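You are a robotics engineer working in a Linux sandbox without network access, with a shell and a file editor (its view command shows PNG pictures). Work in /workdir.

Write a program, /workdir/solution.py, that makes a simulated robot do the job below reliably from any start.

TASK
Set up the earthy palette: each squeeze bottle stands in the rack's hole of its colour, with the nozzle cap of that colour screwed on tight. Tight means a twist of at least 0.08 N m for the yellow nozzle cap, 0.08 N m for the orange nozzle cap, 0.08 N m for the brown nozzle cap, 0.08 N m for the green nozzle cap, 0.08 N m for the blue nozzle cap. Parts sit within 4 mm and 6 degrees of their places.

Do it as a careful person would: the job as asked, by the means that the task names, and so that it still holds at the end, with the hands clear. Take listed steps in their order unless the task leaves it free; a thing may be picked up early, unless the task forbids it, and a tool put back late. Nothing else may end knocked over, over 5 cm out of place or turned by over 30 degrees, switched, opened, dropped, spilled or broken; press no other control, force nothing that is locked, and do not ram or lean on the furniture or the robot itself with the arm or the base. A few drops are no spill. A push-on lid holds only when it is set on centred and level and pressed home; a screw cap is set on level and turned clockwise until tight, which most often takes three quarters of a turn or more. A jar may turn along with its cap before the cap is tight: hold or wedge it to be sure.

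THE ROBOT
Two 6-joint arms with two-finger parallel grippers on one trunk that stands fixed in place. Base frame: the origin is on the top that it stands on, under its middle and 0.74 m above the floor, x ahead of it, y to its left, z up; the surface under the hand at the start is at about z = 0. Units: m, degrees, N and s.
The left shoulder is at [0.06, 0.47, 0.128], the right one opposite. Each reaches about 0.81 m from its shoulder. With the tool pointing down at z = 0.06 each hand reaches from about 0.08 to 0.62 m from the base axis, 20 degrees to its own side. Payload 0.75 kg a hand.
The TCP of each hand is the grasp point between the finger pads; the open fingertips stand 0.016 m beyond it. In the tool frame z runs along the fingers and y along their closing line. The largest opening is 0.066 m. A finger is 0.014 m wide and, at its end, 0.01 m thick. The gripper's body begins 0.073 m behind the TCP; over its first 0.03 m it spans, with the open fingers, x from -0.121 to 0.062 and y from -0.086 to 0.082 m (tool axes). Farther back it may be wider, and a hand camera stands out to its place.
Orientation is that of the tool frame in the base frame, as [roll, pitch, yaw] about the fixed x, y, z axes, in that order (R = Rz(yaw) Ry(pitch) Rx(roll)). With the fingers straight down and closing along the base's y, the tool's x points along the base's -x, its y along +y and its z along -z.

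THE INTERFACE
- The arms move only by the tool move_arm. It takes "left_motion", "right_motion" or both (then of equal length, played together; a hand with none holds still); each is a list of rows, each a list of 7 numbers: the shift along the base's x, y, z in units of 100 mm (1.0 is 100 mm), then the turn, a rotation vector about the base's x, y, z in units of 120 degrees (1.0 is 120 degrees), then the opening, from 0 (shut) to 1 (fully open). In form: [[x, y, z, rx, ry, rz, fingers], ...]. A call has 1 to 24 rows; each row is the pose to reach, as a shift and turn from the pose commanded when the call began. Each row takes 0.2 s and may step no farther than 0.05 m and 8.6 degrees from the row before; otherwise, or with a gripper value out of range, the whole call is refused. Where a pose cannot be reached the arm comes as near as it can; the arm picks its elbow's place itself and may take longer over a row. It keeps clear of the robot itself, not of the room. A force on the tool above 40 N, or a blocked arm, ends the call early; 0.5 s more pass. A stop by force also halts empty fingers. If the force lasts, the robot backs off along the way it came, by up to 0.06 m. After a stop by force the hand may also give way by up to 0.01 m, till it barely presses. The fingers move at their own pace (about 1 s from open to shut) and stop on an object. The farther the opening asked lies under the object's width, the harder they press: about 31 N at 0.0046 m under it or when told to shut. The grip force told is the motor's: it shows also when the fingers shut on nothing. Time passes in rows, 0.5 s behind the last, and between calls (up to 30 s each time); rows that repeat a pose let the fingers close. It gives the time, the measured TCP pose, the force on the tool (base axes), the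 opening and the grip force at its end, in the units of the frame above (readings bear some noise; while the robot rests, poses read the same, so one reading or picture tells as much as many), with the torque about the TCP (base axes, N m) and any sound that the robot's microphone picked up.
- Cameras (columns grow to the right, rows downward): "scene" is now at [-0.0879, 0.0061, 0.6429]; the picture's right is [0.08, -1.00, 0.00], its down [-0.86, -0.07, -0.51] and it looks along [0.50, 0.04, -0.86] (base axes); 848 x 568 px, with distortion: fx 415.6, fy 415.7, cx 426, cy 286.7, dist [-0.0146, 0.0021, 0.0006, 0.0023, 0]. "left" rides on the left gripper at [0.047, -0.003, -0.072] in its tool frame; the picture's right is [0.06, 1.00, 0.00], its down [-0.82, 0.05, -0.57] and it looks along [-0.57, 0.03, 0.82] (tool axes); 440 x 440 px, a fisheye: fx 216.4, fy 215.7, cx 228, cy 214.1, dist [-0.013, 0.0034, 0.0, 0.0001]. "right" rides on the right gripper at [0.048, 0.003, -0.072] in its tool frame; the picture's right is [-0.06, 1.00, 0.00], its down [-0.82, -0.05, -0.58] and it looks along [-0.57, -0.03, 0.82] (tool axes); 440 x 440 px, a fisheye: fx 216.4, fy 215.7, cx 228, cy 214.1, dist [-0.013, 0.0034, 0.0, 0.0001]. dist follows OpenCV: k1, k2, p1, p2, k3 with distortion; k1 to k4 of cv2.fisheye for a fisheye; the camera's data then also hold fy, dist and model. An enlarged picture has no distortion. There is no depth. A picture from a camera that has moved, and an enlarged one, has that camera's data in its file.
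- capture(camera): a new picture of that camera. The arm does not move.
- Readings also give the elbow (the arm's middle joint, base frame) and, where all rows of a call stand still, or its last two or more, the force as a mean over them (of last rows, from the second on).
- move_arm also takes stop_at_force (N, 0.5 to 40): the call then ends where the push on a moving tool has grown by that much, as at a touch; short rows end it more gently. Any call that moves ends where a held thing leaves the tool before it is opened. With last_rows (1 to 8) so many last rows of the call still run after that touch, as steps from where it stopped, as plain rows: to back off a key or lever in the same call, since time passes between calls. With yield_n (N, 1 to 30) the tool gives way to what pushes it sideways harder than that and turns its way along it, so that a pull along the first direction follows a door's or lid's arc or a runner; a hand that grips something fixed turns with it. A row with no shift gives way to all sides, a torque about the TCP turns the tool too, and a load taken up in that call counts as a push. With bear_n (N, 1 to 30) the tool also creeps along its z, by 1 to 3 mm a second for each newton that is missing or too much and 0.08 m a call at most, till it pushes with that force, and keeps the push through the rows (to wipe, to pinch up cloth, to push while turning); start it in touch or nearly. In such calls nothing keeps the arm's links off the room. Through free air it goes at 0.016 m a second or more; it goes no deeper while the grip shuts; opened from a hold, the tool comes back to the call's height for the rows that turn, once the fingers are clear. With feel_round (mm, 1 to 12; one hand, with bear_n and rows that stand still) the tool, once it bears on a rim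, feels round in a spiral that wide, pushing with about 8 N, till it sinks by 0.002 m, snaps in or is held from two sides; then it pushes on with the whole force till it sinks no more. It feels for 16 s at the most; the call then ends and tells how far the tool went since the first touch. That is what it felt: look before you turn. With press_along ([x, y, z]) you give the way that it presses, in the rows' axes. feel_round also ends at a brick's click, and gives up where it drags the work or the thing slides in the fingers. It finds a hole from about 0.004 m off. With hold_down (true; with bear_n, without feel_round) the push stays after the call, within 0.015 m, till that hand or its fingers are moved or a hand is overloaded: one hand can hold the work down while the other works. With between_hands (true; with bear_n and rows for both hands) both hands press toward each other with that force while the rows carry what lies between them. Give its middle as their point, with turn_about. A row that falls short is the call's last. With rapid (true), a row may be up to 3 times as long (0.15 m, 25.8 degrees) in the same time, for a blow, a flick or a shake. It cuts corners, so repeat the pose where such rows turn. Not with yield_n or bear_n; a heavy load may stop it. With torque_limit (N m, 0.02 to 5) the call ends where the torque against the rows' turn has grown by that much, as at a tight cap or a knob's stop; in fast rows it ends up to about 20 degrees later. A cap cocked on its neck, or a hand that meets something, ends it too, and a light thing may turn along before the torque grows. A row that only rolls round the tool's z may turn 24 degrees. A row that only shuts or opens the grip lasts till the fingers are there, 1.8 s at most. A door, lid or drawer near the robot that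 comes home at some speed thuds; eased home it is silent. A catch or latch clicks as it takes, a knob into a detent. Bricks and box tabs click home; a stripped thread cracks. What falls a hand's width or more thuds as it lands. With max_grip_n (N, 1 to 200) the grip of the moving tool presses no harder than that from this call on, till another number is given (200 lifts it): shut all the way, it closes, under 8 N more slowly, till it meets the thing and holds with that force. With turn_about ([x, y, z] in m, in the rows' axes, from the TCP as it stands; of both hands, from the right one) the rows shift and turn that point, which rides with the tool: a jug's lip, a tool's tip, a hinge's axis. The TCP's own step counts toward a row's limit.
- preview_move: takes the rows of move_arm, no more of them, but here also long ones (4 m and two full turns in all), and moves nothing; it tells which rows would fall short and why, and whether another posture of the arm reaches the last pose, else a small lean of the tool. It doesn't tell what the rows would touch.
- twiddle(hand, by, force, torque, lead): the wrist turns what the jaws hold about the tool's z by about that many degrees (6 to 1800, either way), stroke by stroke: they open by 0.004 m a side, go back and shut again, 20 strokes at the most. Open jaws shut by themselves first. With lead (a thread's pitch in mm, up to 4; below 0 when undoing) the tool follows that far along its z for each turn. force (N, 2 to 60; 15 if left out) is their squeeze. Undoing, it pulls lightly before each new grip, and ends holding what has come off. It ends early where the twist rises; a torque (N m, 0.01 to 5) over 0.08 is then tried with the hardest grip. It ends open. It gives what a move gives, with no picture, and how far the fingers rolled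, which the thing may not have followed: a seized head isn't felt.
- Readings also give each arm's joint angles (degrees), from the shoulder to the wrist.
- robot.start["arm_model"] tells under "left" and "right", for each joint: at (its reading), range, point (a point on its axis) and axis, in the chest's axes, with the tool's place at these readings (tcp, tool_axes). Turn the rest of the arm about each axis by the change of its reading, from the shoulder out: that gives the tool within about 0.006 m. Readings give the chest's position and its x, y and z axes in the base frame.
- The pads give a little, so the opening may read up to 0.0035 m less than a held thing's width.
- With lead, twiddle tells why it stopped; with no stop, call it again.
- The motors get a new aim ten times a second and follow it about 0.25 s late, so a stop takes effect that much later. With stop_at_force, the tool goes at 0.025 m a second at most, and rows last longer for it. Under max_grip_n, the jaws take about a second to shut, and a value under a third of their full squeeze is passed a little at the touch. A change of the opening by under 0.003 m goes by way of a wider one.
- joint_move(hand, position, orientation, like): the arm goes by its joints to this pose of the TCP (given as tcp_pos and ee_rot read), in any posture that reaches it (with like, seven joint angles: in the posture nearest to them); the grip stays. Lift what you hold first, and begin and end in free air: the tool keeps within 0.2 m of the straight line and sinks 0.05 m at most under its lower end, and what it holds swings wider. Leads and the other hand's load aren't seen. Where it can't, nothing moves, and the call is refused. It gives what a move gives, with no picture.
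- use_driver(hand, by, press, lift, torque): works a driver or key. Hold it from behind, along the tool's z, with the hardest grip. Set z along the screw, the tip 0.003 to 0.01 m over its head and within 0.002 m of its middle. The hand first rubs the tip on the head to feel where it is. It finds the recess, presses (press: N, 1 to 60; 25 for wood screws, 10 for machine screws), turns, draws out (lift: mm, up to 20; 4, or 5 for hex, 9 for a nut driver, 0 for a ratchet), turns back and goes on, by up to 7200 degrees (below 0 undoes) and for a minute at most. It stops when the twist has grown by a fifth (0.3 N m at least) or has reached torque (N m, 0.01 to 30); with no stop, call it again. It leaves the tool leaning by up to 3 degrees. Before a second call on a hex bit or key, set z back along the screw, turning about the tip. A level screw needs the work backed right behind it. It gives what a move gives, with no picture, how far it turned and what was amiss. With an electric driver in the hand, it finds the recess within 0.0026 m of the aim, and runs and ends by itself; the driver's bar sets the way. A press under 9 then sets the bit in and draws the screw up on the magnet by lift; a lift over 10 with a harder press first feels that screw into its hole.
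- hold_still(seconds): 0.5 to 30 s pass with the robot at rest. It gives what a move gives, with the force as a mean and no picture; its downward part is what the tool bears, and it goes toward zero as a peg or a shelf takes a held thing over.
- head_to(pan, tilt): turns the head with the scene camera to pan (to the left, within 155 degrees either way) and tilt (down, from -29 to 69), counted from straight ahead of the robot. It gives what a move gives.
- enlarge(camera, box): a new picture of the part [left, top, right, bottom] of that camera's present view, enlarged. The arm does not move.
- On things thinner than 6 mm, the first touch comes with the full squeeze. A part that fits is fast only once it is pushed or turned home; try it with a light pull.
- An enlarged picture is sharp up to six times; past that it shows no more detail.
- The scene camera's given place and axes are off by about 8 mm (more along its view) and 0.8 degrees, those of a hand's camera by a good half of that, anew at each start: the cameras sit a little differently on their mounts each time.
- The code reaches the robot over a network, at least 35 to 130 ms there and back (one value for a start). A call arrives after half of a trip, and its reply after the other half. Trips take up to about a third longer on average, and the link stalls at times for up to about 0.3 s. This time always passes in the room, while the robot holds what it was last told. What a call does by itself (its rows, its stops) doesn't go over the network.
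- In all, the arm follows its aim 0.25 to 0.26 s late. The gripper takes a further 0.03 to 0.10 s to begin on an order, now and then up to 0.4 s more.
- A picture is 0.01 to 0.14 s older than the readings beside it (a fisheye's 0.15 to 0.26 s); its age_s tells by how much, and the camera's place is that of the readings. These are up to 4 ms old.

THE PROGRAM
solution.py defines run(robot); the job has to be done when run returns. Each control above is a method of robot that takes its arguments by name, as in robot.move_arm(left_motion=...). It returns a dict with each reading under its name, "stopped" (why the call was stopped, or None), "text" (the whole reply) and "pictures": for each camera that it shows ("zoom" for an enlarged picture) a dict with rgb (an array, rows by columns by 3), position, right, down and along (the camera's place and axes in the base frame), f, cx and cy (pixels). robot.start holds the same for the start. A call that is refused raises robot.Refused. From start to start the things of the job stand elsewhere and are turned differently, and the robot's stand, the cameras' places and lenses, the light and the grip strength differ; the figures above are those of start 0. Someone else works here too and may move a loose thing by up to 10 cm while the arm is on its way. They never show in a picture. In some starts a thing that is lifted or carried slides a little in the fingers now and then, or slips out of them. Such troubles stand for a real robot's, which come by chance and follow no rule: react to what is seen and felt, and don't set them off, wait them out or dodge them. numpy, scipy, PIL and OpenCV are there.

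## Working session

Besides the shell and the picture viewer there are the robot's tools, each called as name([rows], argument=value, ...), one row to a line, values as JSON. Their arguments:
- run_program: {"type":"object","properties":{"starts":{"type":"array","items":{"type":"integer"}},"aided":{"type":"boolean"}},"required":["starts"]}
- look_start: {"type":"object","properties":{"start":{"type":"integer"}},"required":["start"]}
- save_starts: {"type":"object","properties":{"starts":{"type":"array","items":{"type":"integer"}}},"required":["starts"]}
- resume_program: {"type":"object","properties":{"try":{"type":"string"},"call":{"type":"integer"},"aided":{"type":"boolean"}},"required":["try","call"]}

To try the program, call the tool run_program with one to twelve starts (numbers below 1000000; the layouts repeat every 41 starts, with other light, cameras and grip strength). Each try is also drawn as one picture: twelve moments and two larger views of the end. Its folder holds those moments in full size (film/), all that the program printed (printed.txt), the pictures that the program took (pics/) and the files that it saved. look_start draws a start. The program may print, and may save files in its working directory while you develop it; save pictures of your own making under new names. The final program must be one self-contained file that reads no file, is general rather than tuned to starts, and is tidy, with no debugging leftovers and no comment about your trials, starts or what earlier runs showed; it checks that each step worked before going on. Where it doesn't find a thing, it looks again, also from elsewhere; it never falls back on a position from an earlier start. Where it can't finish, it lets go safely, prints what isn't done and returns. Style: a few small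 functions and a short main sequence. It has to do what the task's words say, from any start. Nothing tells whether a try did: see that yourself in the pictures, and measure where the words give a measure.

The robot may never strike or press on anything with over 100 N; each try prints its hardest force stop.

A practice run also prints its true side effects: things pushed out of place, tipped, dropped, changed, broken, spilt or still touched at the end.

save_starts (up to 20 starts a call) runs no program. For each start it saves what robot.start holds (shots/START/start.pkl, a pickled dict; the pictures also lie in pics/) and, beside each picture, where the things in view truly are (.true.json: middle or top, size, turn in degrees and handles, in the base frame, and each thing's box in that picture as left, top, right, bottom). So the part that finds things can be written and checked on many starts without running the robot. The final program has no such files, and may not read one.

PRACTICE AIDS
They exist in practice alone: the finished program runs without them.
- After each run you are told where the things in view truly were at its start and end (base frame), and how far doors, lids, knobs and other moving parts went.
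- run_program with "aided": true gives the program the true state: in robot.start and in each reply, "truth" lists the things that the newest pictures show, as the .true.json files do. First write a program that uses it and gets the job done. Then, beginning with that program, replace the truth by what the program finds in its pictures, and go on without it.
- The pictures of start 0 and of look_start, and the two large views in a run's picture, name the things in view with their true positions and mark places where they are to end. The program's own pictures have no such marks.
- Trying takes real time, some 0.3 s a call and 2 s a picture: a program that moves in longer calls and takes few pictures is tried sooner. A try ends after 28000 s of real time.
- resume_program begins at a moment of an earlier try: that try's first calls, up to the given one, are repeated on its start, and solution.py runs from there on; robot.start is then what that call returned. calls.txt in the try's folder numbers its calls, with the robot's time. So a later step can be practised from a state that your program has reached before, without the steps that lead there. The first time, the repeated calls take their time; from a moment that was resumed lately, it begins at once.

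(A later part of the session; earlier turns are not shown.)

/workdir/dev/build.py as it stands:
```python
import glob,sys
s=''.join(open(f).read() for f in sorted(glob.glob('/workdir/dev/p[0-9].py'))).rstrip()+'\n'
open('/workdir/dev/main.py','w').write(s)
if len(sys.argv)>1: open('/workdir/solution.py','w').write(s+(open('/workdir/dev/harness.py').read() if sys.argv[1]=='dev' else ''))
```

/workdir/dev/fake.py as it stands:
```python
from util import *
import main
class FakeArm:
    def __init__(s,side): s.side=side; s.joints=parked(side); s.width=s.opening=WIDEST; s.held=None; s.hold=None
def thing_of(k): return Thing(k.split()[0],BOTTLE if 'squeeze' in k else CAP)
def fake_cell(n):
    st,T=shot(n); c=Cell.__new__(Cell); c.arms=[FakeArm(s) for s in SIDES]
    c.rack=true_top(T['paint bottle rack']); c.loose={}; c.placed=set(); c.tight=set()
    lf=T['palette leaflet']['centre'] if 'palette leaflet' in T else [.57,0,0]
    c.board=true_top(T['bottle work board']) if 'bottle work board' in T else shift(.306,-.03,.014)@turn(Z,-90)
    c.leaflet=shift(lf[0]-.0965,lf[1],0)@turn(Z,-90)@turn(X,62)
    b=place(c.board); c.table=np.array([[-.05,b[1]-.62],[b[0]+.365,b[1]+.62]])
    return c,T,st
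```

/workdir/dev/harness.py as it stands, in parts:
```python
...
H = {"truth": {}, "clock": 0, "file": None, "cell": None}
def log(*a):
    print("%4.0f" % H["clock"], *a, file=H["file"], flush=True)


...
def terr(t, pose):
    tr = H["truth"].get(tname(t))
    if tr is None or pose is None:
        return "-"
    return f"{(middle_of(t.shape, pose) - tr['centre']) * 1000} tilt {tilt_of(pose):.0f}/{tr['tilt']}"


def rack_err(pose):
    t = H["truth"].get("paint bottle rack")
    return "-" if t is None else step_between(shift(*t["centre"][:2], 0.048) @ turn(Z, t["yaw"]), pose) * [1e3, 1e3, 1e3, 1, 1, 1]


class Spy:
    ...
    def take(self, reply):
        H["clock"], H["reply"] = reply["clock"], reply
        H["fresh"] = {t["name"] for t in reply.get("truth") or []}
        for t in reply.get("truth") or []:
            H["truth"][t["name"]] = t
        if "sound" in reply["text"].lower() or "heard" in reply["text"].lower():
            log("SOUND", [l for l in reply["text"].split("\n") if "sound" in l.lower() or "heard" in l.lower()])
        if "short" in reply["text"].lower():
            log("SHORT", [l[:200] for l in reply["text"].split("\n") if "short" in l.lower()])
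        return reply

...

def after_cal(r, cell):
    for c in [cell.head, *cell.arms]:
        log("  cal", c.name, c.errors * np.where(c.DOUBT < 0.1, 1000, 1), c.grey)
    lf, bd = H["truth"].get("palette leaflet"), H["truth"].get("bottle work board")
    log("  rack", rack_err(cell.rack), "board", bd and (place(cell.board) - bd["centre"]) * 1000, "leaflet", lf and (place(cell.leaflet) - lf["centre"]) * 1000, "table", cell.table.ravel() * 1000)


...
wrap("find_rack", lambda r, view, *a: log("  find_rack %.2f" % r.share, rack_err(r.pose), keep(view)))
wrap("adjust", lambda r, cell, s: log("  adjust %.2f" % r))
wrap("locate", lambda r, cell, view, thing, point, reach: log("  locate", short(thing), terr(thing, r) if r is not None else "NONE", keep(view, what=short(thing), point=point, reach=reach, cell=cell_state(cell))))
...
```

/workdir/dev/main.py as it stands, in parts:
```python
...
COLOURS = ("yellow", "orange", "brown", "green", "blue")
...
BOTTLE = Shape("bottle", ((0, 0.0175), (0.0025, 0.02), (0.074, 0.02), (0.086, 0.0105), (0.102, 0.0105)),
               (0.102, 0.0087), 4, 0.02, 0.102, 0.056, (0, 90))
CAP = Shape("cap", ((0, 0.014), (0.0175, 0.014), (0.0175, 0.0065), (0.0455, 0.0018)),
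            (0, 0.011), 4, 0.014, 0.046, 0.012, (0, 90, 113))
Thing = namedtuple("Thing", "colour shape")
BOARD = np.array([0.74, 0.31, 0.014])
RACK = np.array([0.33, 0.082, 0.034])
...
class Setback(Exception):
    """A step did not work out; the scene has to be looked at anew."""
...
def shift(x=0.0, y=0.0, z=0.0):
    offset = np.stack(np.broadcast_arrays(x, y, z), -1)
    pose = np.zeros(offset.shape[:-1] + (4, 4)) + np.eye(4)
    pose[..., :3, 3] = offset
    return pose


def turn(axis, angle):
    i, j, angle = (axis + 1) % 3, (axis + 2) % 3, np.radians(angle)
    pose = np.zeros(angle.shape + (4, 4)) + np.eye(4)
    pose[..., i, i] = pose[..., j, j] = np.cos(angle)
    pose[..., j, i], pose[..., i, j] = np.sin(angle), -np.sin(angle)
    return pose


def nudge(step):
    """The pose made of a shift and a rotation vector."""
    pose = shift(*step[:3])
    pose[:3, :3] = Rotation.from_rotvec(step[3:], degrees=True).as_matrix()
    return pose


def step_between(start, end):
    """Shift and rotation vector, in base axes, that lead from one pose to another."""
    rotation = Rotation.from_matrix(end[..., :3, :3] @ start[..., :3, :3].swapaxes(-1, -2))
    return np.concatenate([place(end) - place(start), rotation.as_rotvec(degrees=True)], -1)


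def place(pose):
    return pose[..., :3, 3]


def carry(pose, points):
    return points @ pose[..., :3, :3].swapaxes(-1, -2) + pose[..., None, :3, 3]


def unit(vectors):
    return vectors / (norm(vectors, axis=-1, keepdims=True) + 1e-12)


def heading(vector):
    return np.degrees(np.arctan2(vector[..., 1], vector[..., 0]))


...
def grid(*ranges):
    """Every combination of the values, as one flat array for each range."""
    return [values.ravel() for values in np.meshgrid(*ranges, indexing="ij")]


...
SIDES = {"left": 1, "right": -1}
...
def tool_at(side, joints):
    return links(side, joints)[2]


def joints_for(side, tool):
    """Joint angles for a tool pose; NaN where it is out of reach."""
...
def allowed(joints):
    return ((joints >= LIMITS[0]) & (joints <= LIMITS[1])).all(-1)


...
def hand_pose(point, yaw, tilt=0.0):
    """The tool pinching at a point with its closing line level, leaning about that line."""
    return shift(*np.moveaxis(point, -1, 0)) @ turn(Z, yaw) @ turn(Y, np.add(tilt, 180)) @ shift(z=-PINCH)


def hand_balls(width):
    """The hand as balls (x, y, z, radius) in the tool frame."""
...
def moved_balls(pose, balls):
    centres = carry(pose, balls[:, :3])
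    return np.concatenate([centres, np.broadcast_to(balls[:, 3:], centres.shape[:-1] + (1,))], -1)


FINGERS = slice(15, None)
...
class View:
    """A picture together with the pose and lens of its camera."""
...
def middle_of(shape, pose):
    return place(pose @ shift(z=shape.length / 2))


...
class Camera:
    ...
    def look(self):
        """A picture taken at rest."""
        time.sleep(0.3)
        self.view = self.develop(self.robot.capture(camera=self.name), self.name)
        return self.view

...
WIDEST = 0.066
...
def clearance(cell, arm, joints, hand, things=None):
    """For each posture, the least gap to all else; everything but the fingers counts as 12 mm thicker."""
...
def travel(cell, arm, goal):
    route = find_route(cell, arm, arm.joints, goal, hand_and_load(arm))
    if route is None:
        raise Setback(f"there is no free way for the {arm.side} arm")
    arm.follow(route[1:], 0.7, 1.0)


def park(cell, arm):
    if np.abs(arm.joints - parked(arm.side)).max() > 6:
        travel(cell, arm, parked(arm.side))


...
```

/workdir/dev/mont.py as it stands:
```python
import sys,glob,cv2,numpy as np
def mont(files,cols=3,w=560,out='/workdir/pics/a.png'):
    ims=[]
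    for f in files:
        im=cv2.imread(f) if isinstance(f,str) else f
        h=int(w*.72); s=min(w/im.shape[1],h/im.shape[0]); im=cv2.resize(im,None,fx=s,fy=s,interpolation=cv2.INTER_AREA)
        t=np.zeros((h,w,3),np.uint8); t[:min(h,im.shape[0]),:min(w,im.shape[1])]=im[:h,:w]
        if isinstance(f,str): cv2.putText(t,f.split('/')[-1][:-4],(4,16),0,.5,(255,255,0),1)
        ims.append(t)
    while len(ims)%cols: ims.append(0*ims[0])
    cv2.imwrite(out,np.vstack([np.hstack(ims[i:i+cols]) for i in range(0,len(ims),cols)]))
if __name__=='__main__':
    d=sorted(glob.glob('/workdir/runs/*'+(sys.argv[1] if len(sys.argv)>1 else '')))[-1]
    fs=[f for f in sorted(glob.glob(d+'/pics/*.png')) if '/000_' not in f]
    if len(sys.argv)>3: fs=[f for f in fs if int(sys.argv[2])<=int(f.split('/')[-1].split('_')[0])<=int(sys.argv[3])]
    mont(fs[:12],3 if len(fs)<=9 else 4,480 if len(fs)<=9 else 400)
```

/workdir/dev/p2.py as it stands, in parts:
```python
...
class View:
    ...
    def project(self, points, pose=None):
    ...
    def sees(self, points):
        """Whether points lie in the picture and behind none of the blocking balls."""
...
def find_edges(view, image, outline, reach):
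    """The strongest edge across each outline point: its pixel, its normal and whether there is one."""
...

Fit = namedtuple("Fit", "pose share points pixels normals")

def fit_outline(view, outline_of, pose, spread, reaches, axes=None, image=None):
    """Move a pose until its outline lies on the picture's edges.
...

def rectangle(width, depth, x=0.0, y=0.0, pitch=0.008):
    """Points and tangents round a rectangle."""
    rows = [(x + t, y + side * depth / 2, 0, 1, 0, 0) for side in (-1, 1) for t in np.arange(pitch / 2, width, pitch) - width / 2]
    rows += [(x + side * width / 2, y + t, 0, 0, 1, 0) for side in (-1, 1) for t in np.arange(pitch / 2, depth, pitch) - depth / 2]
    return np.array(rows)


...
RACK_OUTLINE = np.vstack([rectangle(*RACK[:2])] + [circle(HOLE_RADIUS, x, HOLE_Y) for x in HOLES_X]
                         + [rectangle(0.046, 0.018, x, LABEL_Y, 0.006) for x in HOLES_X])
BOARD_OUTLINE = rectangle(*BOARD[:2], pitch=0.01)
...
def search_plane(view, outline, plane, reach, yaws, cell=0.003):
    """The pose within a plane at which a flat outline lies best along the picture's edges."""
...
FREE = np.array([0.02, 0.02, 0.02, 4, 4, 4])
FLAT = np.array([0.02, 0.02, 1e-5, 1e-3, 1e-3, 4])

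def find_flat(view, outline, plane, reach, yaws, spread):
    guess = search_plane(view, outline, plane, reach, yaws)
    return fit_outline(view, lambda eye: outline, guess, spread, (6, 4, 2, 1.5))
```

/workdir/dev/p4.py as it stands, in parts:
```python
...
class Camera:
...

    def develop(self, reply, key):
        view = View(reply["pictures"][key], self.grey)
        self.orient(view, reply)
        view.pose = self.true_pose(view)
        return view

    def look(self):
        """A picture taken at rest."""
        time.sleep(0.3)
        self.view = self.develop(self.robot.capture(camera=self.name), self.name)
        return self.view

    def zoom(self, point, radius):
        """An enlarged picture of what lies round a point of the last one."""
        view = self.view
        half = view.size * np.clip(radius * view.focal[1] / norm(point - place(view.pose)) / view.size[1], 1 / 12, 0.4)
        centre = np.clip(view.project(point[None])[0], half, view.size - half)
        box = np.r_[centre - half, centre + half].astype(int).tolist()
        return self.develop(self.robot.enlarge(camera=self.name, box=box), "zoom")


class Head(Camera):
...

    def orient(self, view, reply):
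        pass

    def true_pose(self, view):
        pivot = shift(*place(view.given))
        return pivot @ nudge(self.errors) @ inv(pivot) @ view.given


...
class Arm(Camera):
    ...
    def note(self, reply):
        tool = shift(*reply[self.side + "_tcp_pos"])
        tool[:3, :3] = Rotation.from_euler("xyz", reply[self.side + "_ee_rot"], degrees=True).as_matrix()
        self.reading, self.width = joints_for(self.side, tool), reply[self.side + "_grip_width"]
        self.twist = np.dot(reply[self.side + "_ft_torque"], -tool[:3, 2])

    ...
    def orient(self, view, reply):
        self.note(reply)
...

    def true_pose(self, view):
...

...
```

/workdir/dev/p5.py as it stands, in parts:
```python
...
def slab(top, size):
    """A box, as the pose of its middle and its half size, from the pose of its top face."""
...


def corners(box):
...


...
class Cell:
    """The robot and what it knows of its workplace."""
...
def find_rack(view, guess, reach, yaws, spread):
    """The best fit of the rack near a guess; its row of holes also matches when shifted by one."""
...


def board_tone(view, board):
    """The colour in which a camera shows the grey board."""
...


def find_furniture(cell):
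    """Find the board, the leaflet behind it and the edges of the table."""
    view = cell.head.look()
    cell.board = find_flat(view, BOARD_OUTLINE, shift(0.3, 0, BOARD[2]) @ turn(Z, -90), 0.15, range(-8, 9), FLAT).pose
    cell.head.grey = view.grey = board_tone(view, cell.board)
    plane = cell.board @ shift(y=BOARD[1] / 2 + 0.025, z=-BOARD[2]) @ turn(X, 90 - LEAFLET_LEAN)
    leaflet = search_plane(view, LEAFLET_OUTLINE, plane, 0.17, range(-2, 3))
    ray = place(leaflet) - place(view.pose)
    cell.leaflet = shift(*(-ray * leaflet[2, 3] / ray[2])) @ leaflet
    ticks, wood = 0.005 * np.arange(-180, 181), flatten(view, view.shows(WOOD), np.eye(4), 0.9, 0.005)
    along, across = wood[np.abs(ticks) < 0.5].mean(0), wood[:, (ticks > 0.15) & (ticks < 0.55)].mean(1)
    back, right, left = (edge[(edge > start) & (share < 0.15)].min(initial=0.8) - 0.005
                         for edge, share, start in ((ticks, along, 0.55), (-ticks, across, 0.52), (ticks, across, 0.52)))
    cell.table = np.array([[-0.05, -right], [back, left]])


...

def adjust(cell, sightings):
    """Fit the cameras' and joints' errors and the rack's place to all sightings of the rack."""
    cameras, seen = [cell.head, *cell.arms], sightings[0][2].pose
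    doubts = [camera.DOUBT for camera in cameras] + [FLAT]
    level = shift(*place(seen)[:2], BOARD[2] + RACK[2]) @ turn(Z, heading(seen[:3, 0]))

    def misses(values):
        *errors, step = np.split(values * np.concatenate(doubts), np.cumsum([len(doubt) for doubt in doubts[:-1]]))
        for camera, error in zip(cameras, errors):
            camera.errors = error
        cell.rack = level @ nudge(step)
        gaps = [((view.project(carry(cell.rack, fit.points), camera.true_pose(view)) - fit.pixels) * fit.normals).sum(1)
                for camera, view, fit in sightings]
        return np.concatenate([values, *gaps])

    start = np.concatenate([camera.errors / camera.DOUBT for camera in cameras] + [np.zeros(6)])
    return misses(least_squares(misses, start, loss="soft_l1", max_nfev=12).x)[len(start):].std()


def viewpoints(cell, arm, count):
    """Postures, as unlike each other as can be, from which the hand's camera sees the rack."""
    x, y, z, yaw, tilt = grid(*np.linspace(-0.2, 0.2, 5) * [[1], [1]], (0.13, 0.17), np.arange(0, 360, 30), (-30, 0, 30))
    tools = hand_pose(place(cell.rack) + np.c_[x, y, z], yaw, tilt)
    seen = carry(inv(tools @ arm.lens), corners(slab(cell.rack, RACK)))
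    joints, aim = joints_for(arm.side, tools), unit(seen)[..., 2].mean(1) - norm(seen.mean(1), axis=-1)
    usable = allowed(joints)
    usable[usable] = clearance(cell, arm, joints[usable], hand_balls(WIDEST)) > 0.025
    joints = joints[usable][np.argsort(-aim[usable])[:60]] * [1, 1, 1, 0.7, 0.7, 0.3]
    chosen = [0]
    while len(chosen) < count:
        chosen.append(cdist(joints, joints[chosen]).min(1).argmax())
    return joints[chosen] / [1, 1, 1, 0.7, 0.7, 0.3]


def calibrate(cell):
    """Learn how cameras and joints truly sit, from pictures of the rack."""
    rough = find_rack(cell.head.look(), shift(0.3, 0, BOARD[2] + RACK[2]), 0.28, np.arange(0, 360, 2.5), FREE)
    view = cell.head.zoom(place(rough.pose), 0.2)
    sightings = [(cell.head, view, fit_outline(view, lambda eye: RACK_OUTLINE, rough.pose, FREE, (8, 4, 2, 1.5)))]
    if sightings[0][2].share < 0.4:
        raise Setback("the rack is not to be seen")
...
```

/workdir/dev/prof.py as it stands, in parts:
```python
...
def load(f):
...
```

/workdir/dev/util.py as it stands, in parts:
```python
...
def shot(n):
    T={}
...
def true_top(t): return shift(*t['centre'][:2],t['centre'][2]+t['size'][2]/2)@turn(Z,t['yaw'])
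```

```bash
cd /workdir/dev && python - <<'E'
s=open('p4.py').read()
s=s.replace('''    def develop(self, reply, key):
        view = View(reply["pictures"][key], self.grey)
        self.orient(view, reply)
        view.pose = self.true_pose(view)
        return view
''','''    def develop(self, picture):
        view = View(picture, self.grey)
        view.pose = self.true_pose(view)
        return view
''')
s=s.replace('self.develop(self.robot.capture(camera=self.name), self.name)','self.develop(self.robot.capture(camera=self.name)["pictures"][self.name])')
s=s.replace('self.develop(self.robot.enlarge(camera=self.name, box=box), "zoom")','self.develop(self.robot.enlarge(camera=self.name, box=box)["pictures"]["zoom"])')
s=s.replace('''    def orient(self, view, reply):
        pass

''','')
s=s.replace('''    def orient(self, view, reply):
        self.note(reply)
        view.reading, view.blockers = self.reading, moved_balls(self.tool, hand_balls(self.width)[FINGERS])
''','''    def develop(self, picture):
        view = View(picture, self.grey)
        view.reading, view.blockers = self.reading, moved_balls(self.tool, hand_balls(self.width)[FINGERS])
        view.pose = self.true_pose(view)
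        return view
''')
open('p4.py','w').write(s)
s=open('harness.py').read()
s=s.replace('''H["clock"], H["reply"] = reply["clock"], reply''','''H["clock"], H["reply"] = reply.get("clock", H["clock"]), reply
        if "clock" not in reply and "keys" not in H:
            H["keys"] = log(list(reply), reply["text"][:600])''')
open('harness.py','w').write(s)
E
python build.py dev; cat t6.out
```

```text
4 29s far 0.490 12 yeC_>:13 blC>:5  
5 31s far 0.502 12 yeC>:5 orC>:5  
```

run_program(starts=[15], aided=true)

```text
start 15: the program ran to its end; ended at 186 s after 48 calls; force stops 0; side effects: none; picture: runs/026_start15/film.png
truly, at the start (base frame, m): paint bottle rack middle [0.294, -0.021, 0.031], turned -91.0 degrees; yellow squeeze bottle middle [0.344, 0.29, 0.065], turned -134.0 degrees; orange squeeze bottle middle [0.153, 0.223, 0.065], turned -176.0 degrees; brown squeeze bottle middle [0.406, 0.087, 0.065], turned -61.0 degrees; green squeeze bottle middle [0.197, 0.4, 0.051], turned 36.0 degrees; blue squeeze bottle middle [0.161, 0.131, 0.065], turned -8.0 degrees; yellow nozzle cap middle [0.439, -0.037, 0.037], turned 60.0 degrees; orange nozzle cap middle [0.316, -0.312, 0.037], turned -153.0 degrees; brown nozzle cap middle [0.428, -0.215, 0.037], turned 148.0 degrees; green nozzle cap middle [0.162, -0.204, 0.037], turned 66.0 degrees; blue nozzle cap middle [0.212, -0.359, 0.037], turned 37.0 degrees; bottle work board middle [0.301, -0.021, 0.007], turned -91.0 degrees; palette leaflet middle [0.577, -0.002, 0.133], turned -90.0 degrees
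truly, at the end (base frame, m): paint bottle rack middle [0.294, -0.021, 0.031], turned -91.0 degrees; yellow squeeze bottle middle [0.344, 0.29, 0.065], turned -134.0 degrees; orange squeeze bottle middle [0.153, 0.223, 0.065], turned -176.0 degrees; brown squeeze bottle middle [0.406, 0.087, 0.065], turned -61.0 degrees; green squeeze bottle middle [0.197, 0.4, 0.051], turned 36.0 degrees; blue squeeze bottle middle [0.161, 0.131, 0.065], turned -8.0 degrees; yellow nozzle cap middle [0.439, -0.037, 0.037], turned 60.0 degrees; orange nozzle cap middle [0.316, -0.312, 0.037], turned -153.0 degrees; brown nozzle cap middle [0.428, -0.215, 0.037], turned 148.0 degrees; green nozzle cap middle [0.162, -0.204, 0.037], turned 66.0 degrees; blue nozzle cap middle [0.212, -0.359, 0.037], turned 37.0 degrees
CRASH 
    calibrate(cell)
    ~~~~~~~~~^^^^^^
  File "solution.py", line 1373, in outer
    r = inner(*a, **k)
  File "solution.py", line 764, in calibrate
    raise Setback(f"the {arm.side} hand's pictures of the rack do not agree")
<run_path>.Setback: the right hand's pictures of the rack do not agree
```

```bash
cd /workdir && head -40 runs/026_start15/log.txt | cut -c1-400; cat dev/t6.out; python dev/mont.py; python -c "
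import pickle,numpy as np
x=pickle.load(open('/workdir/dev/x15.pkl','rb')); print(np.degrees(x[:6]).round(1),np.degrees(x[18:24]).round(1))"
```

```text
   4 ['stopped', 'text', 'taken', 'truth', 'pictures'] taken
   4   find_rack 0.74 [-12.5   7.1   5.4  -0.1   0.1   0.7] v001
   4   adjust 0.20
  13   find_rack 0.78 [-3.8  3.4 -3.4  1.6 -1.8 -1.9] v002
  13   adjust 0.28
  22   find_rack 0.74 [ 3.6 -1.5  2.6 -0.6 -0.3  0.3] v003
  22   adjust 0.29
  37   find_rack 0.68 [-5.6 -3.7 -0.1 -0.2 -0.3 -0.3] v004
  37   adjust 0.31
  52   find_rack 0.77 [-5.8 -1.5 -1.2  0.2  0.3  0.3] v005
  52   adjust 0.32
  62   find_rack 0.65 [-5.5 -2.6  2.6  0.3  0.2 -0. ] v006
  62   adjust 0.33
  74   find_rack 0.81 [-3.8 -3.4  1.1 -0.1 -0.3  0. ] v007
  74   adjust 0.33
  81   find_rack 0.74 [-2.3 -4.3  0.7  0.3 -0.2 -0.1] v008
  81   adjust 0.34
  94   find_rack 0.32 [-15.   15.3  11.3  -1.2  -1.4   1.6] v009
 102   find_rack 0.70 [-1.8 -0.5 11.4  1.8 -0.6  3.4] v010
 102   adjust 0.35
 119   find_rack 0.59 [-3.2 -3.9 -2.6 -0.8  1.3  0.1] v011
 119   adjust 0.34
 132   find_rack 0.41 [-8.3 -8.2 -4.  -0.6 -1.   0.7] v012
 132   adjust 0.50
 144   find_rack 0.65 [-0.3 -2.7  1.5 -0.8 -1.2  0.6] v013
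 144   adjust 0.40
 156   find_rack 0.57 [-2.4 -4.2 -0.5 -0.1 -1.2  0.3] v014
 156   adjust 0.37
 170   find_rack 0.65 [ -3.5 -68.    1.6  -1.9  -1.7   0.2] v015
 170   adjust 6.08
 186 Traceback (most recent call last):
  File "solution.py", line 1430, in run
    job(Spy(robot))
    ~~~^^^^^^^^^^^^
  File "solution.py", line 1293, in run
    calibrate(cell)
    ~~~~~~~~~^^^^^^
  File "solution.py", line 1373, in outer
    r = inner(*a, **k)
  File "solution.py", line 764, in calibrate
4 29s far 0.490 12 yeC_>:13 blC>:5  
5 31s far 0.502 12 yeC>:5 orC>:5  
6 110s far 0.548 10 yeC_>L:13 yeC_>:10 LEFT [('green', 'bottle', array([0.5, 0.3]), np.float64(6.0)), ('green', 'cap', array([0.44, 0.01]), np.float64(0.0))]
7 28s far 0.526 12 yeC>:5 orC>:6  
8 95s far 0.504 13 grC>:5 blC>:5 yeC_>L:13 yeC_>:9 LEFT [('brown', 'cap', array([ 0.15, -0.26]), np.float64(-97.0))]
9 38s far 0.520 13 grB_:7!2 yeC>:5 orC>:5 grC>:5  
[ 0.7 -0.2 -0.  -1.9  0.2 -1.1] [ 0.9  1.  -0.9 -2.8 -0.1  3.2]
```

View /workdir/pics/a.png

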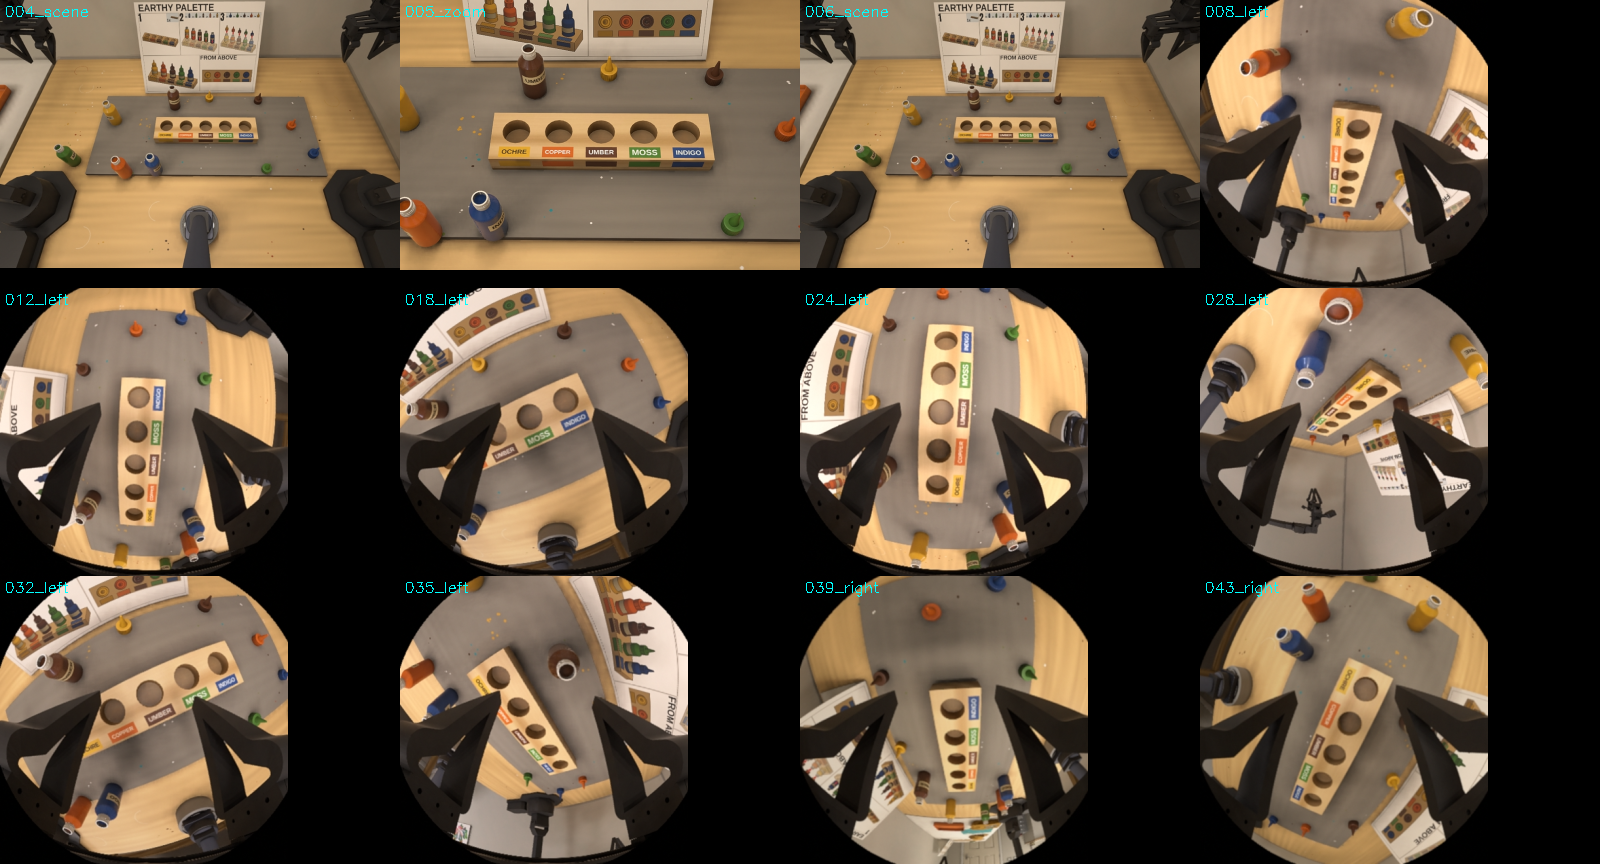

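```bash
cd /workdir/dev && python - <<'E'
s=open('p5.py').read()
a=s.index('def adjust('); 
s=s[:a]+'''def adjust(cell, sightings):
    """Fit the errors of cameras and joints, and the places of rack and board, to all sightings; gives the misfit."""
    cameras, landmarks = [cell.head, *cell.arms], [cell.rack, cell.board]
    doubts = [camera.DOUBT for camera in cameras] + [FLAT, FLAT]

    def misses(values):
        *errors, rack, board = np.split(values * np.concatenate(doubts), np.cumsum([len(doubt) for doubt in doubts[:-1]]))
        for camera, error in zip(cameras, errors):
            camera.errors = error
        cell.rack, cell.board = landmarks[0] @ nudge(rack), landmarks[1] @ nudge(board)
        gaps = [values]
        for camera, view, fits in sightings:
            view.pose = camera.true_pose(view)
            gaps += [((view.project(carry(pose, fit.points)) - fit.pixels) * fit.normals).sum(1)
                     for pose, fit in zip((cell.rack, cell.board), fits)]
        return np.concatenate(gaps)

    start = np.concatenate([camera.errors / camera.DOUBT for camera in cameras] + [np.zeros(12)])
    return np.median(np.abs(misses(least_squares(misses, start, loss="soft_l1", f_scale=0.5, max_nfev=12).x)))


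def sight(cell, sightings, camera, view, guess):
    """Take a picture of rack and board into the calibration, if the rack is found in it."""
    rack = fit_outline(view, lambda eye: RACK_OUTLINE, guess, FREE, (8, 6, 4, 2, 1.5))
    if rack.share < 0.45:
        return False
    sightings.append((camera, view, [rack]))
    adjust(cell, sightings)
    sightings[-1][2].append(fit_outline(view, lambda eye: BOARD_OUTLINE, cell.board, FREE, (6, 4, 2, 1.5)))
    return adjust(cell, sightings) < 0.6


def viewpoints(cell, arm, count):
    """Postures from which the hand's camera looks down on the rack: the best first, then as unlike as can be."""
    x, y, z, yaw, tilt = grid(*np.linspace(-0.2, 0.2, 5) * [[1], [1]], (0.13, 0.18), np.arange(0, 360, 30), (-30, 0, 30))
    tools = hand_pose(place(cell.rack) + np.c_[x, y, z], yaw, tilt)
    seen, joints = carry(inv(tools @ arm.lens), corners(slab(cell.rack, RACK))), joints_for(arm.side, tools)
    merit = unit(seen)[..., 2].mean(1) + unit(place(tools @ arm.lens) - place(cell.rack))[:, 2] / 2
    usable = allowed(joints)
    usable[usable] = clearance(cell, arm, joints[usable], hand_balls(WIDEST)) > 0.015
    joints = joints[usable][np.argsort(-merit[usable])[:50]]
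    spots, chosen = joints * [1, 1, 1, 0.7, 0.7, 0.3], [0]
    while len(chosen) < count:
        chosen.append(cdist(spots, spots[chosen]).min(1).argmax())
    return [joints[0], *sorted(joints[chosen[1:]], key=lambda one: one[5] * -np.sign(joints[0, 5]))]


def levelled(pose, height):
    return shift(*place(pose)[:2], height) @ turn(Z, heading(pose[:3, 0]))


def calibrate(cell):
    """Learn how cameras and joints truly sit, from pictures of the rack and the board."""
    view, sightings = cell.head.look(), []
    rack = find_rack(view, shift(0.3, 0, BOARD[2] + RACK[2]), 0.28, np.arange(0, 360, 2.5), FREE).pose
    board = search_plane(view, BOARD_OUTLINE, shift(0.3, 0, BOARD[2]) @ turn(Z, -90), 0.15, range(-8, 9))
    board = fit_outline(view, lambda eye: BOARD_OUTLINE, board, FREE, (8, 6, 4, 2)).pose
    cell.rack, cell.board = levelled(rack, BOARD[2] + RACK[2]), levelled(board, BOARD[2])
    if not sight(cell, sightings, cell.head, view, rack):
        raise Setback("the rack is not to be seen")
    find_furniture(cell, view)
    for arm in cell.arms:
        tones = []
        for joints in viewpoints(cell, arm, 6):
            travel(cell, arm, joints)
            view = arm.look()
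            guess = cell.rack if tones else find_rack(view, cell.rack, 0.05, range(-8, 9, 2), FREE).pose
            if sight(cell, sightings, arm, view, guess):
                tones.append(board_tone(view, cell.board))
        park(cell, arm)
        if len(tones) < 4:
            raise Setback(f"the {arm.side} hand's pictures of the rack do not agree")
        arm.grey = np.median(tones, 0)
    find_furniture(cell, sightings[0][1])


'''
s=s.replace('''def find_furniture(cell):
    """Find the board, the leaflet behind it and the edges of the table."""
    view = cell.head.look()
    cell.board = find_flat(view, BOARD_OUTLINE, shift(0.3, 0, BOARD[2]) @ turn(Z, -90), 0.15, range(-8, 9), FLAT).pose
''','''def find_furniture(cell, view):
    """Find the leaflet behind the board and the edges of the table."""
''')
open('p5.py','w').write(s)
s=open('p2.py').read()
a=s.index('def find_flat(')
open('p2.py','w').write(s[:a])
E
python build.py
cat >> fake.py <<'E'
def loadview(f):
    d=pickle.load(open(f,'rb')); v=View.__new__(View); v.__dict__.update(d); v.rgb=v.rgb.astype(np.float32); v.tones=np.log(v.rgb+10); return v
def unshort(k): return Thing([c for c in COLOURS if c[:2]==k[:2]][0],BOTTLE if k[2]=='B' else CAP)
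def cell_from(st):
    c=Cell.__new__(Cell); c.arms=[FakeArm(s) for s in SIDES]; c.__dict__.update(st)
    c.loose={unshort(k):p for k,p in st['loose'].items()}; c.placed=set(map(unshort,st['placed'])); c.tight=set(map(unshort,st['tight'])); return c
E
cat > t7.py <<'E'
from fake import *
import sys
d=sys.argv[1]; vs=[loadview(f) for f in sorted(glob.glob(d+'/v*.pkl'))]
vs=[v for v in vs if not hasattr(v,'what')]
def mk(cls,side=None):
    o=cls.__new__(cls); o.errors=np.zeros(len(cls.DOUBT)); o.side=o.name=side; return o
c=Cell.__new__(Cell); c.head=mk(Head); c.arms=[mk(Arm,s) for s in SIDES]
T=vs[0].truth; tr=true_top(T['paint bottle rack']); tb=true_top(T['bottle work board'])
view=vs[0]; view.pose=view.given; S=[]
rack = find_rack(view, shift(0.3, 0, BOARD[2] + RACK[2]), 0.28, np.arange(0, 360, 2.5), FREE).pose
board = search_plane(view, BOARD_OUTLINE, shift(0.3, 0, BOARD[2]) @ turn(Z, -90), 0.15, range(-8, 9))
board = fit_outline(view, lambda eye: BOARD_OUTLINE, board, FREE, (8, 6, 4, 2)).pose
c.rack, c.board = levelled(rack, BOARD[2] + RACK[2]), levelled(board, BOARD[2])
K=[1e3,1e3,1e3,1,1,1]
print(sight(c,S,c.head,view,rack),[round(f.share,2) for f in S[-1][2]],step_between(tr,c.rack)*K,step_between(tb,c.board)*K)
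n={}
for v in vs[1:]:
    if v.reading is None: continue
    arm=min(c.arms,key=lambda a:norm(place(tool_at(a.side,v.reading)@shift(.047,0,-.072))-place(v.given))); v.pose=arm.true_pose(v); t0=time.time()
    g=c.rack if arm.side in n else find_rack(v,c.rack,.05,range(-8,9,2),FREE).pose
    ok=sight(c,S,arm,v,g)
    if ok: n[arm.side]=1
    print(arm.side,ok,[round(float(f.share),2) for f in S[-1][2]],step_between(tr,c.rack)*K,'%.1fs'%(time.time()-t0))
print(adjust(c,S))
for cam in [c.head,*c.arms]: print(cam.errors*np.where(cam.DOUBT<.1,1000,1))
for cam,v,fits in S:
    def m(x): return np.concatenate([((v.project(carry(p,f.points),v.pose@nudge(x))-f.pixels)*f.normals).sum(1) for p,f in zip((c.rack,c.board),fits)])
    s=least_squares(m,np.zeros(6),loss='soft_l1',f_scale=.5,x_scale=FREE)
    print(cam.name,s.x*K,'%.2f %.2f'%(np.median(abs(m(np.zeros(6)))),np.median(abs(s.fun))))
E
export OMP_NUM_THREADS=1 OPENBLAS_NUM_THREADS=1; python t7.py ../runs/026_start15; cat t6.out | tail -n +7
```

```text
True [np.float64(0.74), np.float64(0.81)] [-9.06  7.43  0.   -0.   -0.    0.73] [-9.41  6.98 -0.    0.    0.    0.71]
left True [0.75, 0.63] [-5.52  0.41  0.   -0.   -0.    0.11] 2.9s
left True [0.75, 0.69] [-3.76 -4.43  0.   -0.   -0.   -0.11] 3.0s
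left True [0.67, 0.85] [-3.76 -4.65  0.   -0.   -0.   -0.11] 2.2s
left True [0.74, 0.78] [-3.63 -5.16  0.01 -0.   -0.   -0.04] 3.1s
left True [0.64, 0.55] [-4.2  -4.54  0.01 -0.   -0.    0.08] 3.7s
left True [0.77, 0.71] [-3.97 -4.66  0.01 -0.   -0.   -0.  ] 6.0s
left True [0.73, 0.75] [-3.95 -4.86  0.01 -0.   -0.   -0.02] 4.7s
right False [0.73, 0.75] [-3.95 -4.86  0.01 -0.   -0.   -0.02] 1.2s
right True [0.68, 0.8] [ 0.53 -2.75  0.02 -0.    0.    0.5 ] 10.9s
right True [0.57, 0.82] [-1.56 -3.73  0.02 -0.    0.    0.26] 8.7s
right False [0.57, 0.82] [-1.56 -3.73  0.02 -0.    0.    0.26] 0.4s
right True [0.64, 0.7] [-2.19 -4.01  0.03 -0.    0.    0.18] 8.6s
right True [0.6, 0.71] [-2.99 -4.42  0.03 -0.    0.    0.09] 8.9s
right True [0.61, 0.75] [-2.6  -4.27  0.04 -0.   -0.    0.14] 10.2s
0.26060190908403674
[ 5.8  -8.02 -7.15  0.05 -0.37 -0.59]
[ 0.28  0.34 -0.63 -2.09  0.38 -1.38  1.73  1.5   1.49  0.05 -0.3  -0.05]
[ 0.79  0.08  0.32 -2.64 -0.4   3.32 -4.56  2.46  5.2  -0.    0.66  0.06]
None [ 0.04  0.02  0.01  0.   -0.    0.  ] 0.12 0.12
left [-0.28 -0.14  0.25  0.    0.04 -0.03] 0.30 0.29
left [-0.38  0.41  0.26  0.04  0.06 -0.02] 0.25 0.25
left [ 0.33  0.06  0.05  0.01 -0.03 -0.03] 0.18 0.20
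left [ 0.08  0.23 -0.37  0.03 -0.05  0.04] 0.26 0.27
left [ 0.22 -1.18  1.8  -0.11  0.06 -0.21] 0.38 0.28
left [ 0.77 -0.42  0.17 -0.05 -0.09  0.01] 0.25 0.24
left [-0.32  0.49 -0.48  0.09  0.03  0.11] 0.31 0.28
right [-0.25 -0.17 -0.11 -0.01  0.06 -0.  ] 0.33 0.31
right [ 0.9   0.26  0.13  0.02 -0.1   0.02] 0.21 0.24
right [ 0.2  -0.4   0.05 -0.05 -0.03  0.04] 0.28 0.28
right [ 0.82 -0.9   0.28 -0.14 -0.16 -0.14] 0.30 0.25
right [-0.21  0.32  0.16  0.07  0.02  0.04] 0.29 0.31
10 26s far 0.524 12 orC>:5 grC>:5  
11 32s far 0.547 13 grB>:4 yeC_>:12 orC>:7  
12 36s far 0.538 13 yeC>:5 orC>:5 grC>:5  
13 39s far 0.530 14 blB>:4 yeC_>:10 orC>:5 grC>:4  
```

```bash
cd /workdir/dev && python - <<'E'
s=open('p2.py').read()
a=s.index('Fit = namedtuple'); b=s.index('def rectangle(')
s=s[:a]+'''Fit = namedtuple("Fit", "pose share weight")


def moved_outline(pose, outline):
    return np.c_[carry(pose, outline[:, :3]), outline[:, 3:] @ pose[:3, :3].T]


def fit_outline(view, outline, pose, spread, reaches, axes=None, image=None):
    """Move a pose until its outline lies on the picture's edges, searching ever fewer pixels to each side.

    The outline holds points and tangents in the thing's own frame, or is a function of the eye's place that gives them.
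    spread is how far the pose may be off, along and about the axes. The fit's share is the part of the outline
    that is matched; its weight is the inverse of the doubt that is left.
    """
    axes = pose if axes is None else axes
    start, step = inv(axes) @ pose, np.zeros(6)
    for reach in reaches:
        shown = outline(place(inv(pose) @ view.pose)) if callable(outline) else outline
        shown = shown[view.sees(carry(pose, shown[:, :3]))]
        if len(shown) < 20:
            return Fit(pose, 0.0, np.zeros((6, 6)))
        pixels, normals, found = find_edges(view, view.tones if image is None else image, moved_outline(pose, shown), reach)

        def misses(trial):
            return ((view.project(carry(axes @ nudge(trial * spread) @ start, shown[:, :3])) - pixels) * normals).sum(1)[found]

        scale = max(reach / 4, 0.5)
        result = least_squares(lambda trial: np.r_[np.arcsinh(3 * misses(trial) / scale) / 3, trial], step, max_nfev=15)
        step, pose = result.x, axes @ nudge(result.x * spread) @ start
    return Fit(pose, (np.abs(misses(step)) < reach / 2).sum() / len(shown), np.linalg.qr(result.jac)[1] / spread)


'''+s[b:]
open('p2.py','w').write(s)
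s=open('p5.py').read()
s=s.replace("lambda eye: RACK_OUTLINE","RACK_OUTLINE")
a=s.index('def adjust('); b=s.index('def viewpoints(')
s=s[:a]+'''def levelled(pose, height):
    return shift(*place(pose)[:2], height) @ turn(Z, heading(pose[:3, 0]))


def adjust(cell, sightings):
    """Fit the errors of cameras and joints, and the rack's place, to all sightings of it; gives their misfits."""
    cameras, rack = [cell.head, *cell.arms], cell.rack
    doubts = [camera.DOUBT for camera in cameras] + [FLAT]

    def misses(values):
        *errors, step = np.split(values * np.concatenate(doubts), np.cumsum([len(doubt) for doubt in doubts[:-1]]))
        for camera, error in zip(cameras, errors):
            camera.errors = error
        cell.rack = rack @ nudge(step)
        gaps = np.array([inv(fit.pose) @ view.pose @ inv(camera.true_pose(view)) @ cell.rack for camera, view, fit in sightings])
        gaps = np.array([fit.weight for _, _, fit in sightings]) @ step_between(np.eye(4), gaps)[..., None]
        return np.r_[gaps.ravel() / 3, values]

    start = np.concatenate([camera.errors / camera.DOUBT for camera in cameras] + [np.zeros(6)])
    return norm(misses(least_squares(misses, start, max_nfev=8).x)[:-len(start)].reshape(-1, 6), axis=1)


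'''+s[b:]
a=s.index('def levelled(',s.index('def viewpoints(')); 
s=s[:a]+'''def find_landmarks(view):
    """The board and the rack on it, in the overview."""
    board = search_plane(view, BOARD_OUTLINE, shift(0.3, 0, BOARD[2]) @ turn(Z, -90), 0.15, range(-8, 9))
    board = fit_outline(view, BOARD_OUTLINE, board, FREE, (10, 6, 4, 2, 1.5)).pose
    rack = find_rack(view, board @ shift(z=RACK[2]), 0.28, np.arange(0, 360, 2.5), FLAT)
    if rack.share < 0.4:
        raise Setback("the rack is not to be seen")
    return board, rack.pose


def calibrate(cell):
    """Learn how cameras and joints truly sit, from pictures of the rack and the board."""
    overview, sightings = cell.head.look(), []
    board, rack = find_landmarks(overview)
    outline = np.vstack([RACK_OUTLINE, moved_outline(inv(rack) @ board, BOARD_OUTLINE)])
    cell.rack = levelled(rack, BOARD[2] + RACK[2])

    def sight(camera, view, guess):
        fit = fit_outline(view, outline, guess, FREE, (10, 6, 4, 2, 1.5))
        sightings.append((camera, view, fit))
        agrees = fit.share > 0.45 and adjust(cell, sightings).max() < 6
        if not agrees:
            sightings.pop()
            adjust(cell, sightings)
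        cell.board = cell.rack @ inv(rack) @ board
        return agrees

    sight(cell.head, overview, rack)
    find_furniture(cell)
    for arm in cell.arms:
        tones = []
        for joints in viewpoints(cell, arm, 10):
            travel(cell, arm, joints)
            view = arm.look()
            if sight(arm, view, cell.rack if tones else find_rack(view, cell.rack, 0.05, range(-8, 9, 2), FREE).pose):
                tones.append(board_tone(view, cell.board))
            if len(tones) == 6:
                break
        park(cell, arm)
        if len(tones) < 4:
            raise Setback(f"the {arm.side} hand's pictures of the rack do not agree")
        arm.grey = np.median(tones, 0)
    find_furniture(cell)


'''
s=s.replace('''def find_furniture(cell, view):
    """Find the leaflet behind the board and the edges of the table."""
''','''def find_furniture(cell):
    """Find the leaflet behind the board and the edges of the table."""
    view = cell.head.look()
''')
s=s.replace("return [joints[0], *sorted(joints[chosen[1:]], key=lambda one: one[5] * -np.sign(joints[0, 5]))]","return joints[chosen]")
open('p5.py','w').write(s)
s=open('p6.py').read()
s=s.replace("lambda eye: RACK_OUTLINE","RACK_OUTLINE")
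open('p6.py','w').write(s)
E
python build.py
cat > t7.py <<'E'
from fake import *
import sys,main
d=sys.argv[1]; vs=[loadview(f) for f in sorted(glob.glob(d+'/v*.pkl'))]
vs=[v for v in vs if not hasattr(v,'what')]
def mk(cls,side=None):
    o=cls.__new__(cls); o.errors=np.zeros(len(cls.DOUBT)); o.side=o.name=side; return o
c=Cell.__new__(Cell); c.head=mk(Head); c.arms=[mk(Arm,s) for s in SIDES]
T=vs[0].truth; tr=true_top(T['paint bottle rack']); tb=true_top(T['bottle work board'])
view=vs[0]; view.pose=view.given; S=[]
board,rack=find_landmarks(view); outline = np.vstack([RACK_OUTLINE, moved_outline(inv(rack) @ board, BOARD_OUTLINE)])
c.rack=levelled(rack,.048); K=[1e3,1e3,1e3,1,1,1]
print(step_between(inv(tr)@tb,inv(rack)@board)*K)
S=[(c.head,view,fit_outline(view,outline,rack,FREE,(10,6,4,2,1.5)))]; adjust(c,S)
n={}
for v in vs[1:]:
    if v.reading is None: continue
    arm=min(c.arms,key=lambda a:norm(place(tool_at(a.side,v.reading)@shift(.047,0,-.072))-place(v.given))); v.pose=arm.true_pose(v); t0=time.time()
    g=c.rack if arm.side in n else find_rack(v,c.rack,.05,range(-8,9,2),FREE).pose
    f=fit_outline(v,outline,g,FREE,(10,6,4,2,1.5)); m=0
    if f.share>.45: S.append((arm,v,f)); m=adjust(c,S); n[arm.side]=1
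    print(arm.side,'%.2f'%f.share,np.max(m).round(1),step_between(tr,c.rack)*K,'%.1fs'%(time.time()-t0))
print(adjust(c,S))
for cam in [c.head,*c.arms]: print(cam.errors*np.where(cam.DOUBT<.1,1000,1))
main.FLAT=np.array([3e-4,3e-4,1e-5,1e-3,1e-3,.3]); c.rack=tr
print(adjust(c,S),step_between(tr,c.rack)*K)
for cam in [c.head,*c.arms]: print(cam.errors*np.where(cam.DOUBT<.1,1000,1))
E
cat > t1.py <<'E'
from util import *
for n in range(30):
    st,T=shot(n); v=View(st['pictures']['scene'])
    if 'bottle work board' not in T: continue
    tr=true_top(T['paint bottle rack']); tb=true_top(T['bottle work board'])
    try: b,r=find_landmarks(v); print(n,step_between(inv(tb)@tr,inv(b)@r)[[0,1,5]]*[1e3,1e3,1],end=' ')
    except Setback: print(n,'FAIL',end=' ')
E
export OMP_NUM_THREADS=1 OPENBLAS_NUM_THREADS=1; python t7.py ../runs/026_start15; python t1.py; cat t6.out | tail -n +11
```

```text
[ 0.63 -0.31 -0.   -0.    0.   -0.05]
left 0.69 0.1 [-5.41  1.32  0.    0.    0.    0.31] 1.0s
left 0.73 0.3 [-3.47 -4.26  0.   -0.    0.    0.15] 0.5s
left 0.80 0.7 [-2.77 -3.89  0.    0.    0.    0.08] 0.6s
left 0.76 0.9 [-2.96 -4.46  0.    0.   -0.    0.1 ] 1.1s
left 0.58 1.8 [-3.31 -4.28  0.    0.    0.    0.13] 1.4s
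left 0.66 2.0 [-3.02 -4.23  0.    0.    0.    0.1 ] 1.0s
left 0.66 2.1 [-3.02 -4.33  0.    0.    0.    0.1 ] 0.9s
right 0.46 2.1 [ 0.43 -2.73  0.    0.    0.    0.51] 2.3s
right 0.65 2.1 [-1.35 -3.6   0.    0.    0.    0.31] 1.7s
right 0.64 2.1 [-1.34 -3.56  0.    0.    0.    0.3 ] 2.0s
right 0.47 2.1 [-2.12 -4.12  0.    0.    0.    0.25] 1.7s
right 0.61 2.2 [-2.02 -4.19  0.    0.    0.    0.28] 2.0s
right 0.63 2.2 [-1.91 -4.15  0.    0.    0.    0.3 ] 2.4s
right 0.62 2.2 [-1.89 -4.16  0.    0.    0.    0.3 ] 3.3s
[0.2  0.82 1.25 0.71 0.71 2.21 1.56 1.07 1.99 1.21 0.99 1.8  1.19 1.04 1.02]
[ 6.38 -8.21 -7.15  0.01 -0.38 -0.47]
[ 0.39  0.34 -0.64 -2.14  0.36 -1.37  1.82  1.59  1.47  0.09 -0.3  -0.09]
[ 0.74  0.14  0.22 -2.66 -0.35  3.04 -4.62  2.68  4.88  0.15  0.71  0.19]
[0.21 1.22 1.85 1.05 1.47 2.13 1.1  2.48 2.81 4.04 1.75 3.18 2.53 1.51 1.39] [-0.11 -1.42 -0.    0.   -0.    0.61]
[ 8.01 -7.44 -7.2   0.01 -0.39 -0.17]
[ 0.65  0.17 -0.4  -2.09  0.38 -1.43  1.49  1.51  1.41  0.06 -0.32 -0.09]
[ 0.67  0.36 -0.31 -2.62 -0.28  2.65 -4.82  2.25  6.47  0.26  0.66  0.17]
0 [-0.09  0.42 -0.01] 1 [ 0.    0.2  -0.01] 2 [-0.48 -0.05 -0.24] 3 [-0.59  0.1  -0.28] 4 [-0.73  0.12 -0.15] 5 [-11.35  -1.03   0.72] 6 [-0.92  3.52  0.16] 7 [-0.76  0.81  0.13] 8 [8.95 3.82 0.98] 9 [-0.25  0.37  0.06] 10 [-6.22  2.47 -0.18] 11 [-0.31  0.49 -0.01] 12 [-1.12  0.38  0.02] 13 [-0.14  0.25  0.01] 14 [ 2.3   2.16 -0.18] 15 [-0.39  0.38  0.05] 16 [14.49  0.51  0.91] 17 [-0.38  0.23  0.01] 18 [-0.33 -0.04 -0.29] 19 [-0.51  0.15  0.14] 21 [-0.64  0.17 -0.22] 22 [-0.19  0.46 -0.01] 23 [-0.37 -0.09 -0.24] 24 [-0.18  0.42  0.04] 25 [0.63 0.18 0.26] 26 [-0.22  3.78  0.62] 27 [-0.16  0.47  0.03] 28 [0.11 0.28 0.41] 29 [-0.26  0.17  0.63] 14 63s far 0.552 15 yeC>:5 grC_>:15 blC_>:10 brC_>L:12 brC_>:9  
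15 25s far 0.509 12 yeC>:5 orC>:5  
16 25s far 0.466 13 orB_>:9 grC>:5 blC>:5  
17 75s far 0.530 18 grB_>L:32 grB_>L:10 grB_>:8 yeC>:5 orC>:6 grC_>:12 brC_>L:23 brC_>:14  
18 20s far 0.514 11 yeC>:5  
```

```bash
cd /workdir/dev && sed -i 's/wrap("adjust", lambda r, cell, s: log("  adjust %.2f" % r))/wrap("adjust", lambda r, cell, s: (H.update(cal=H.get("cal", "") + " %.2f:%.1f" % (s[-1][2].share, r.max())), keep(s[-1][1])))/; s/^def after_cal(r, cell):/def after_cal(r, cell):\n    log("  sightings", H["cal"])/' harness.py && sed -i 's/^wrap("find_rack".*/wrap("find_rack", lambda r, view, *a: log("  find_rack %.2f" % r.share, rack_err(r.pose)))/' harness.py && python - <<'E'
s=open('harness.py').read()
s=s.replace('''    return f"{(middle_of(t.shape, pose) - tr['centre']) * 1000} tilt''','''    return f"{(carry(H.get('frame', np.eye(4)), middle_of(t.shape, pose)[None])[0] - tr['centre']) * 1000} tilt''')
s=s.replace('''    lf, bd = H["truth"]''','''    t = H["truth"].get("paint bottle rack")
    if t:
        H["frame"] = shift(*(np.array([*t["centre"][:2], 0.048]) - place(cell.rack)))
    lf, bd = H["truth"]''')
s=s.replace('''        if "clock" not in reply and "keys" not in H:
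            H["keys"] = log(list(reply), reply["text"][:600])
''','')
open('harness.py','w').write(s)
E
python build.py dev
```

```text
(no output)
```

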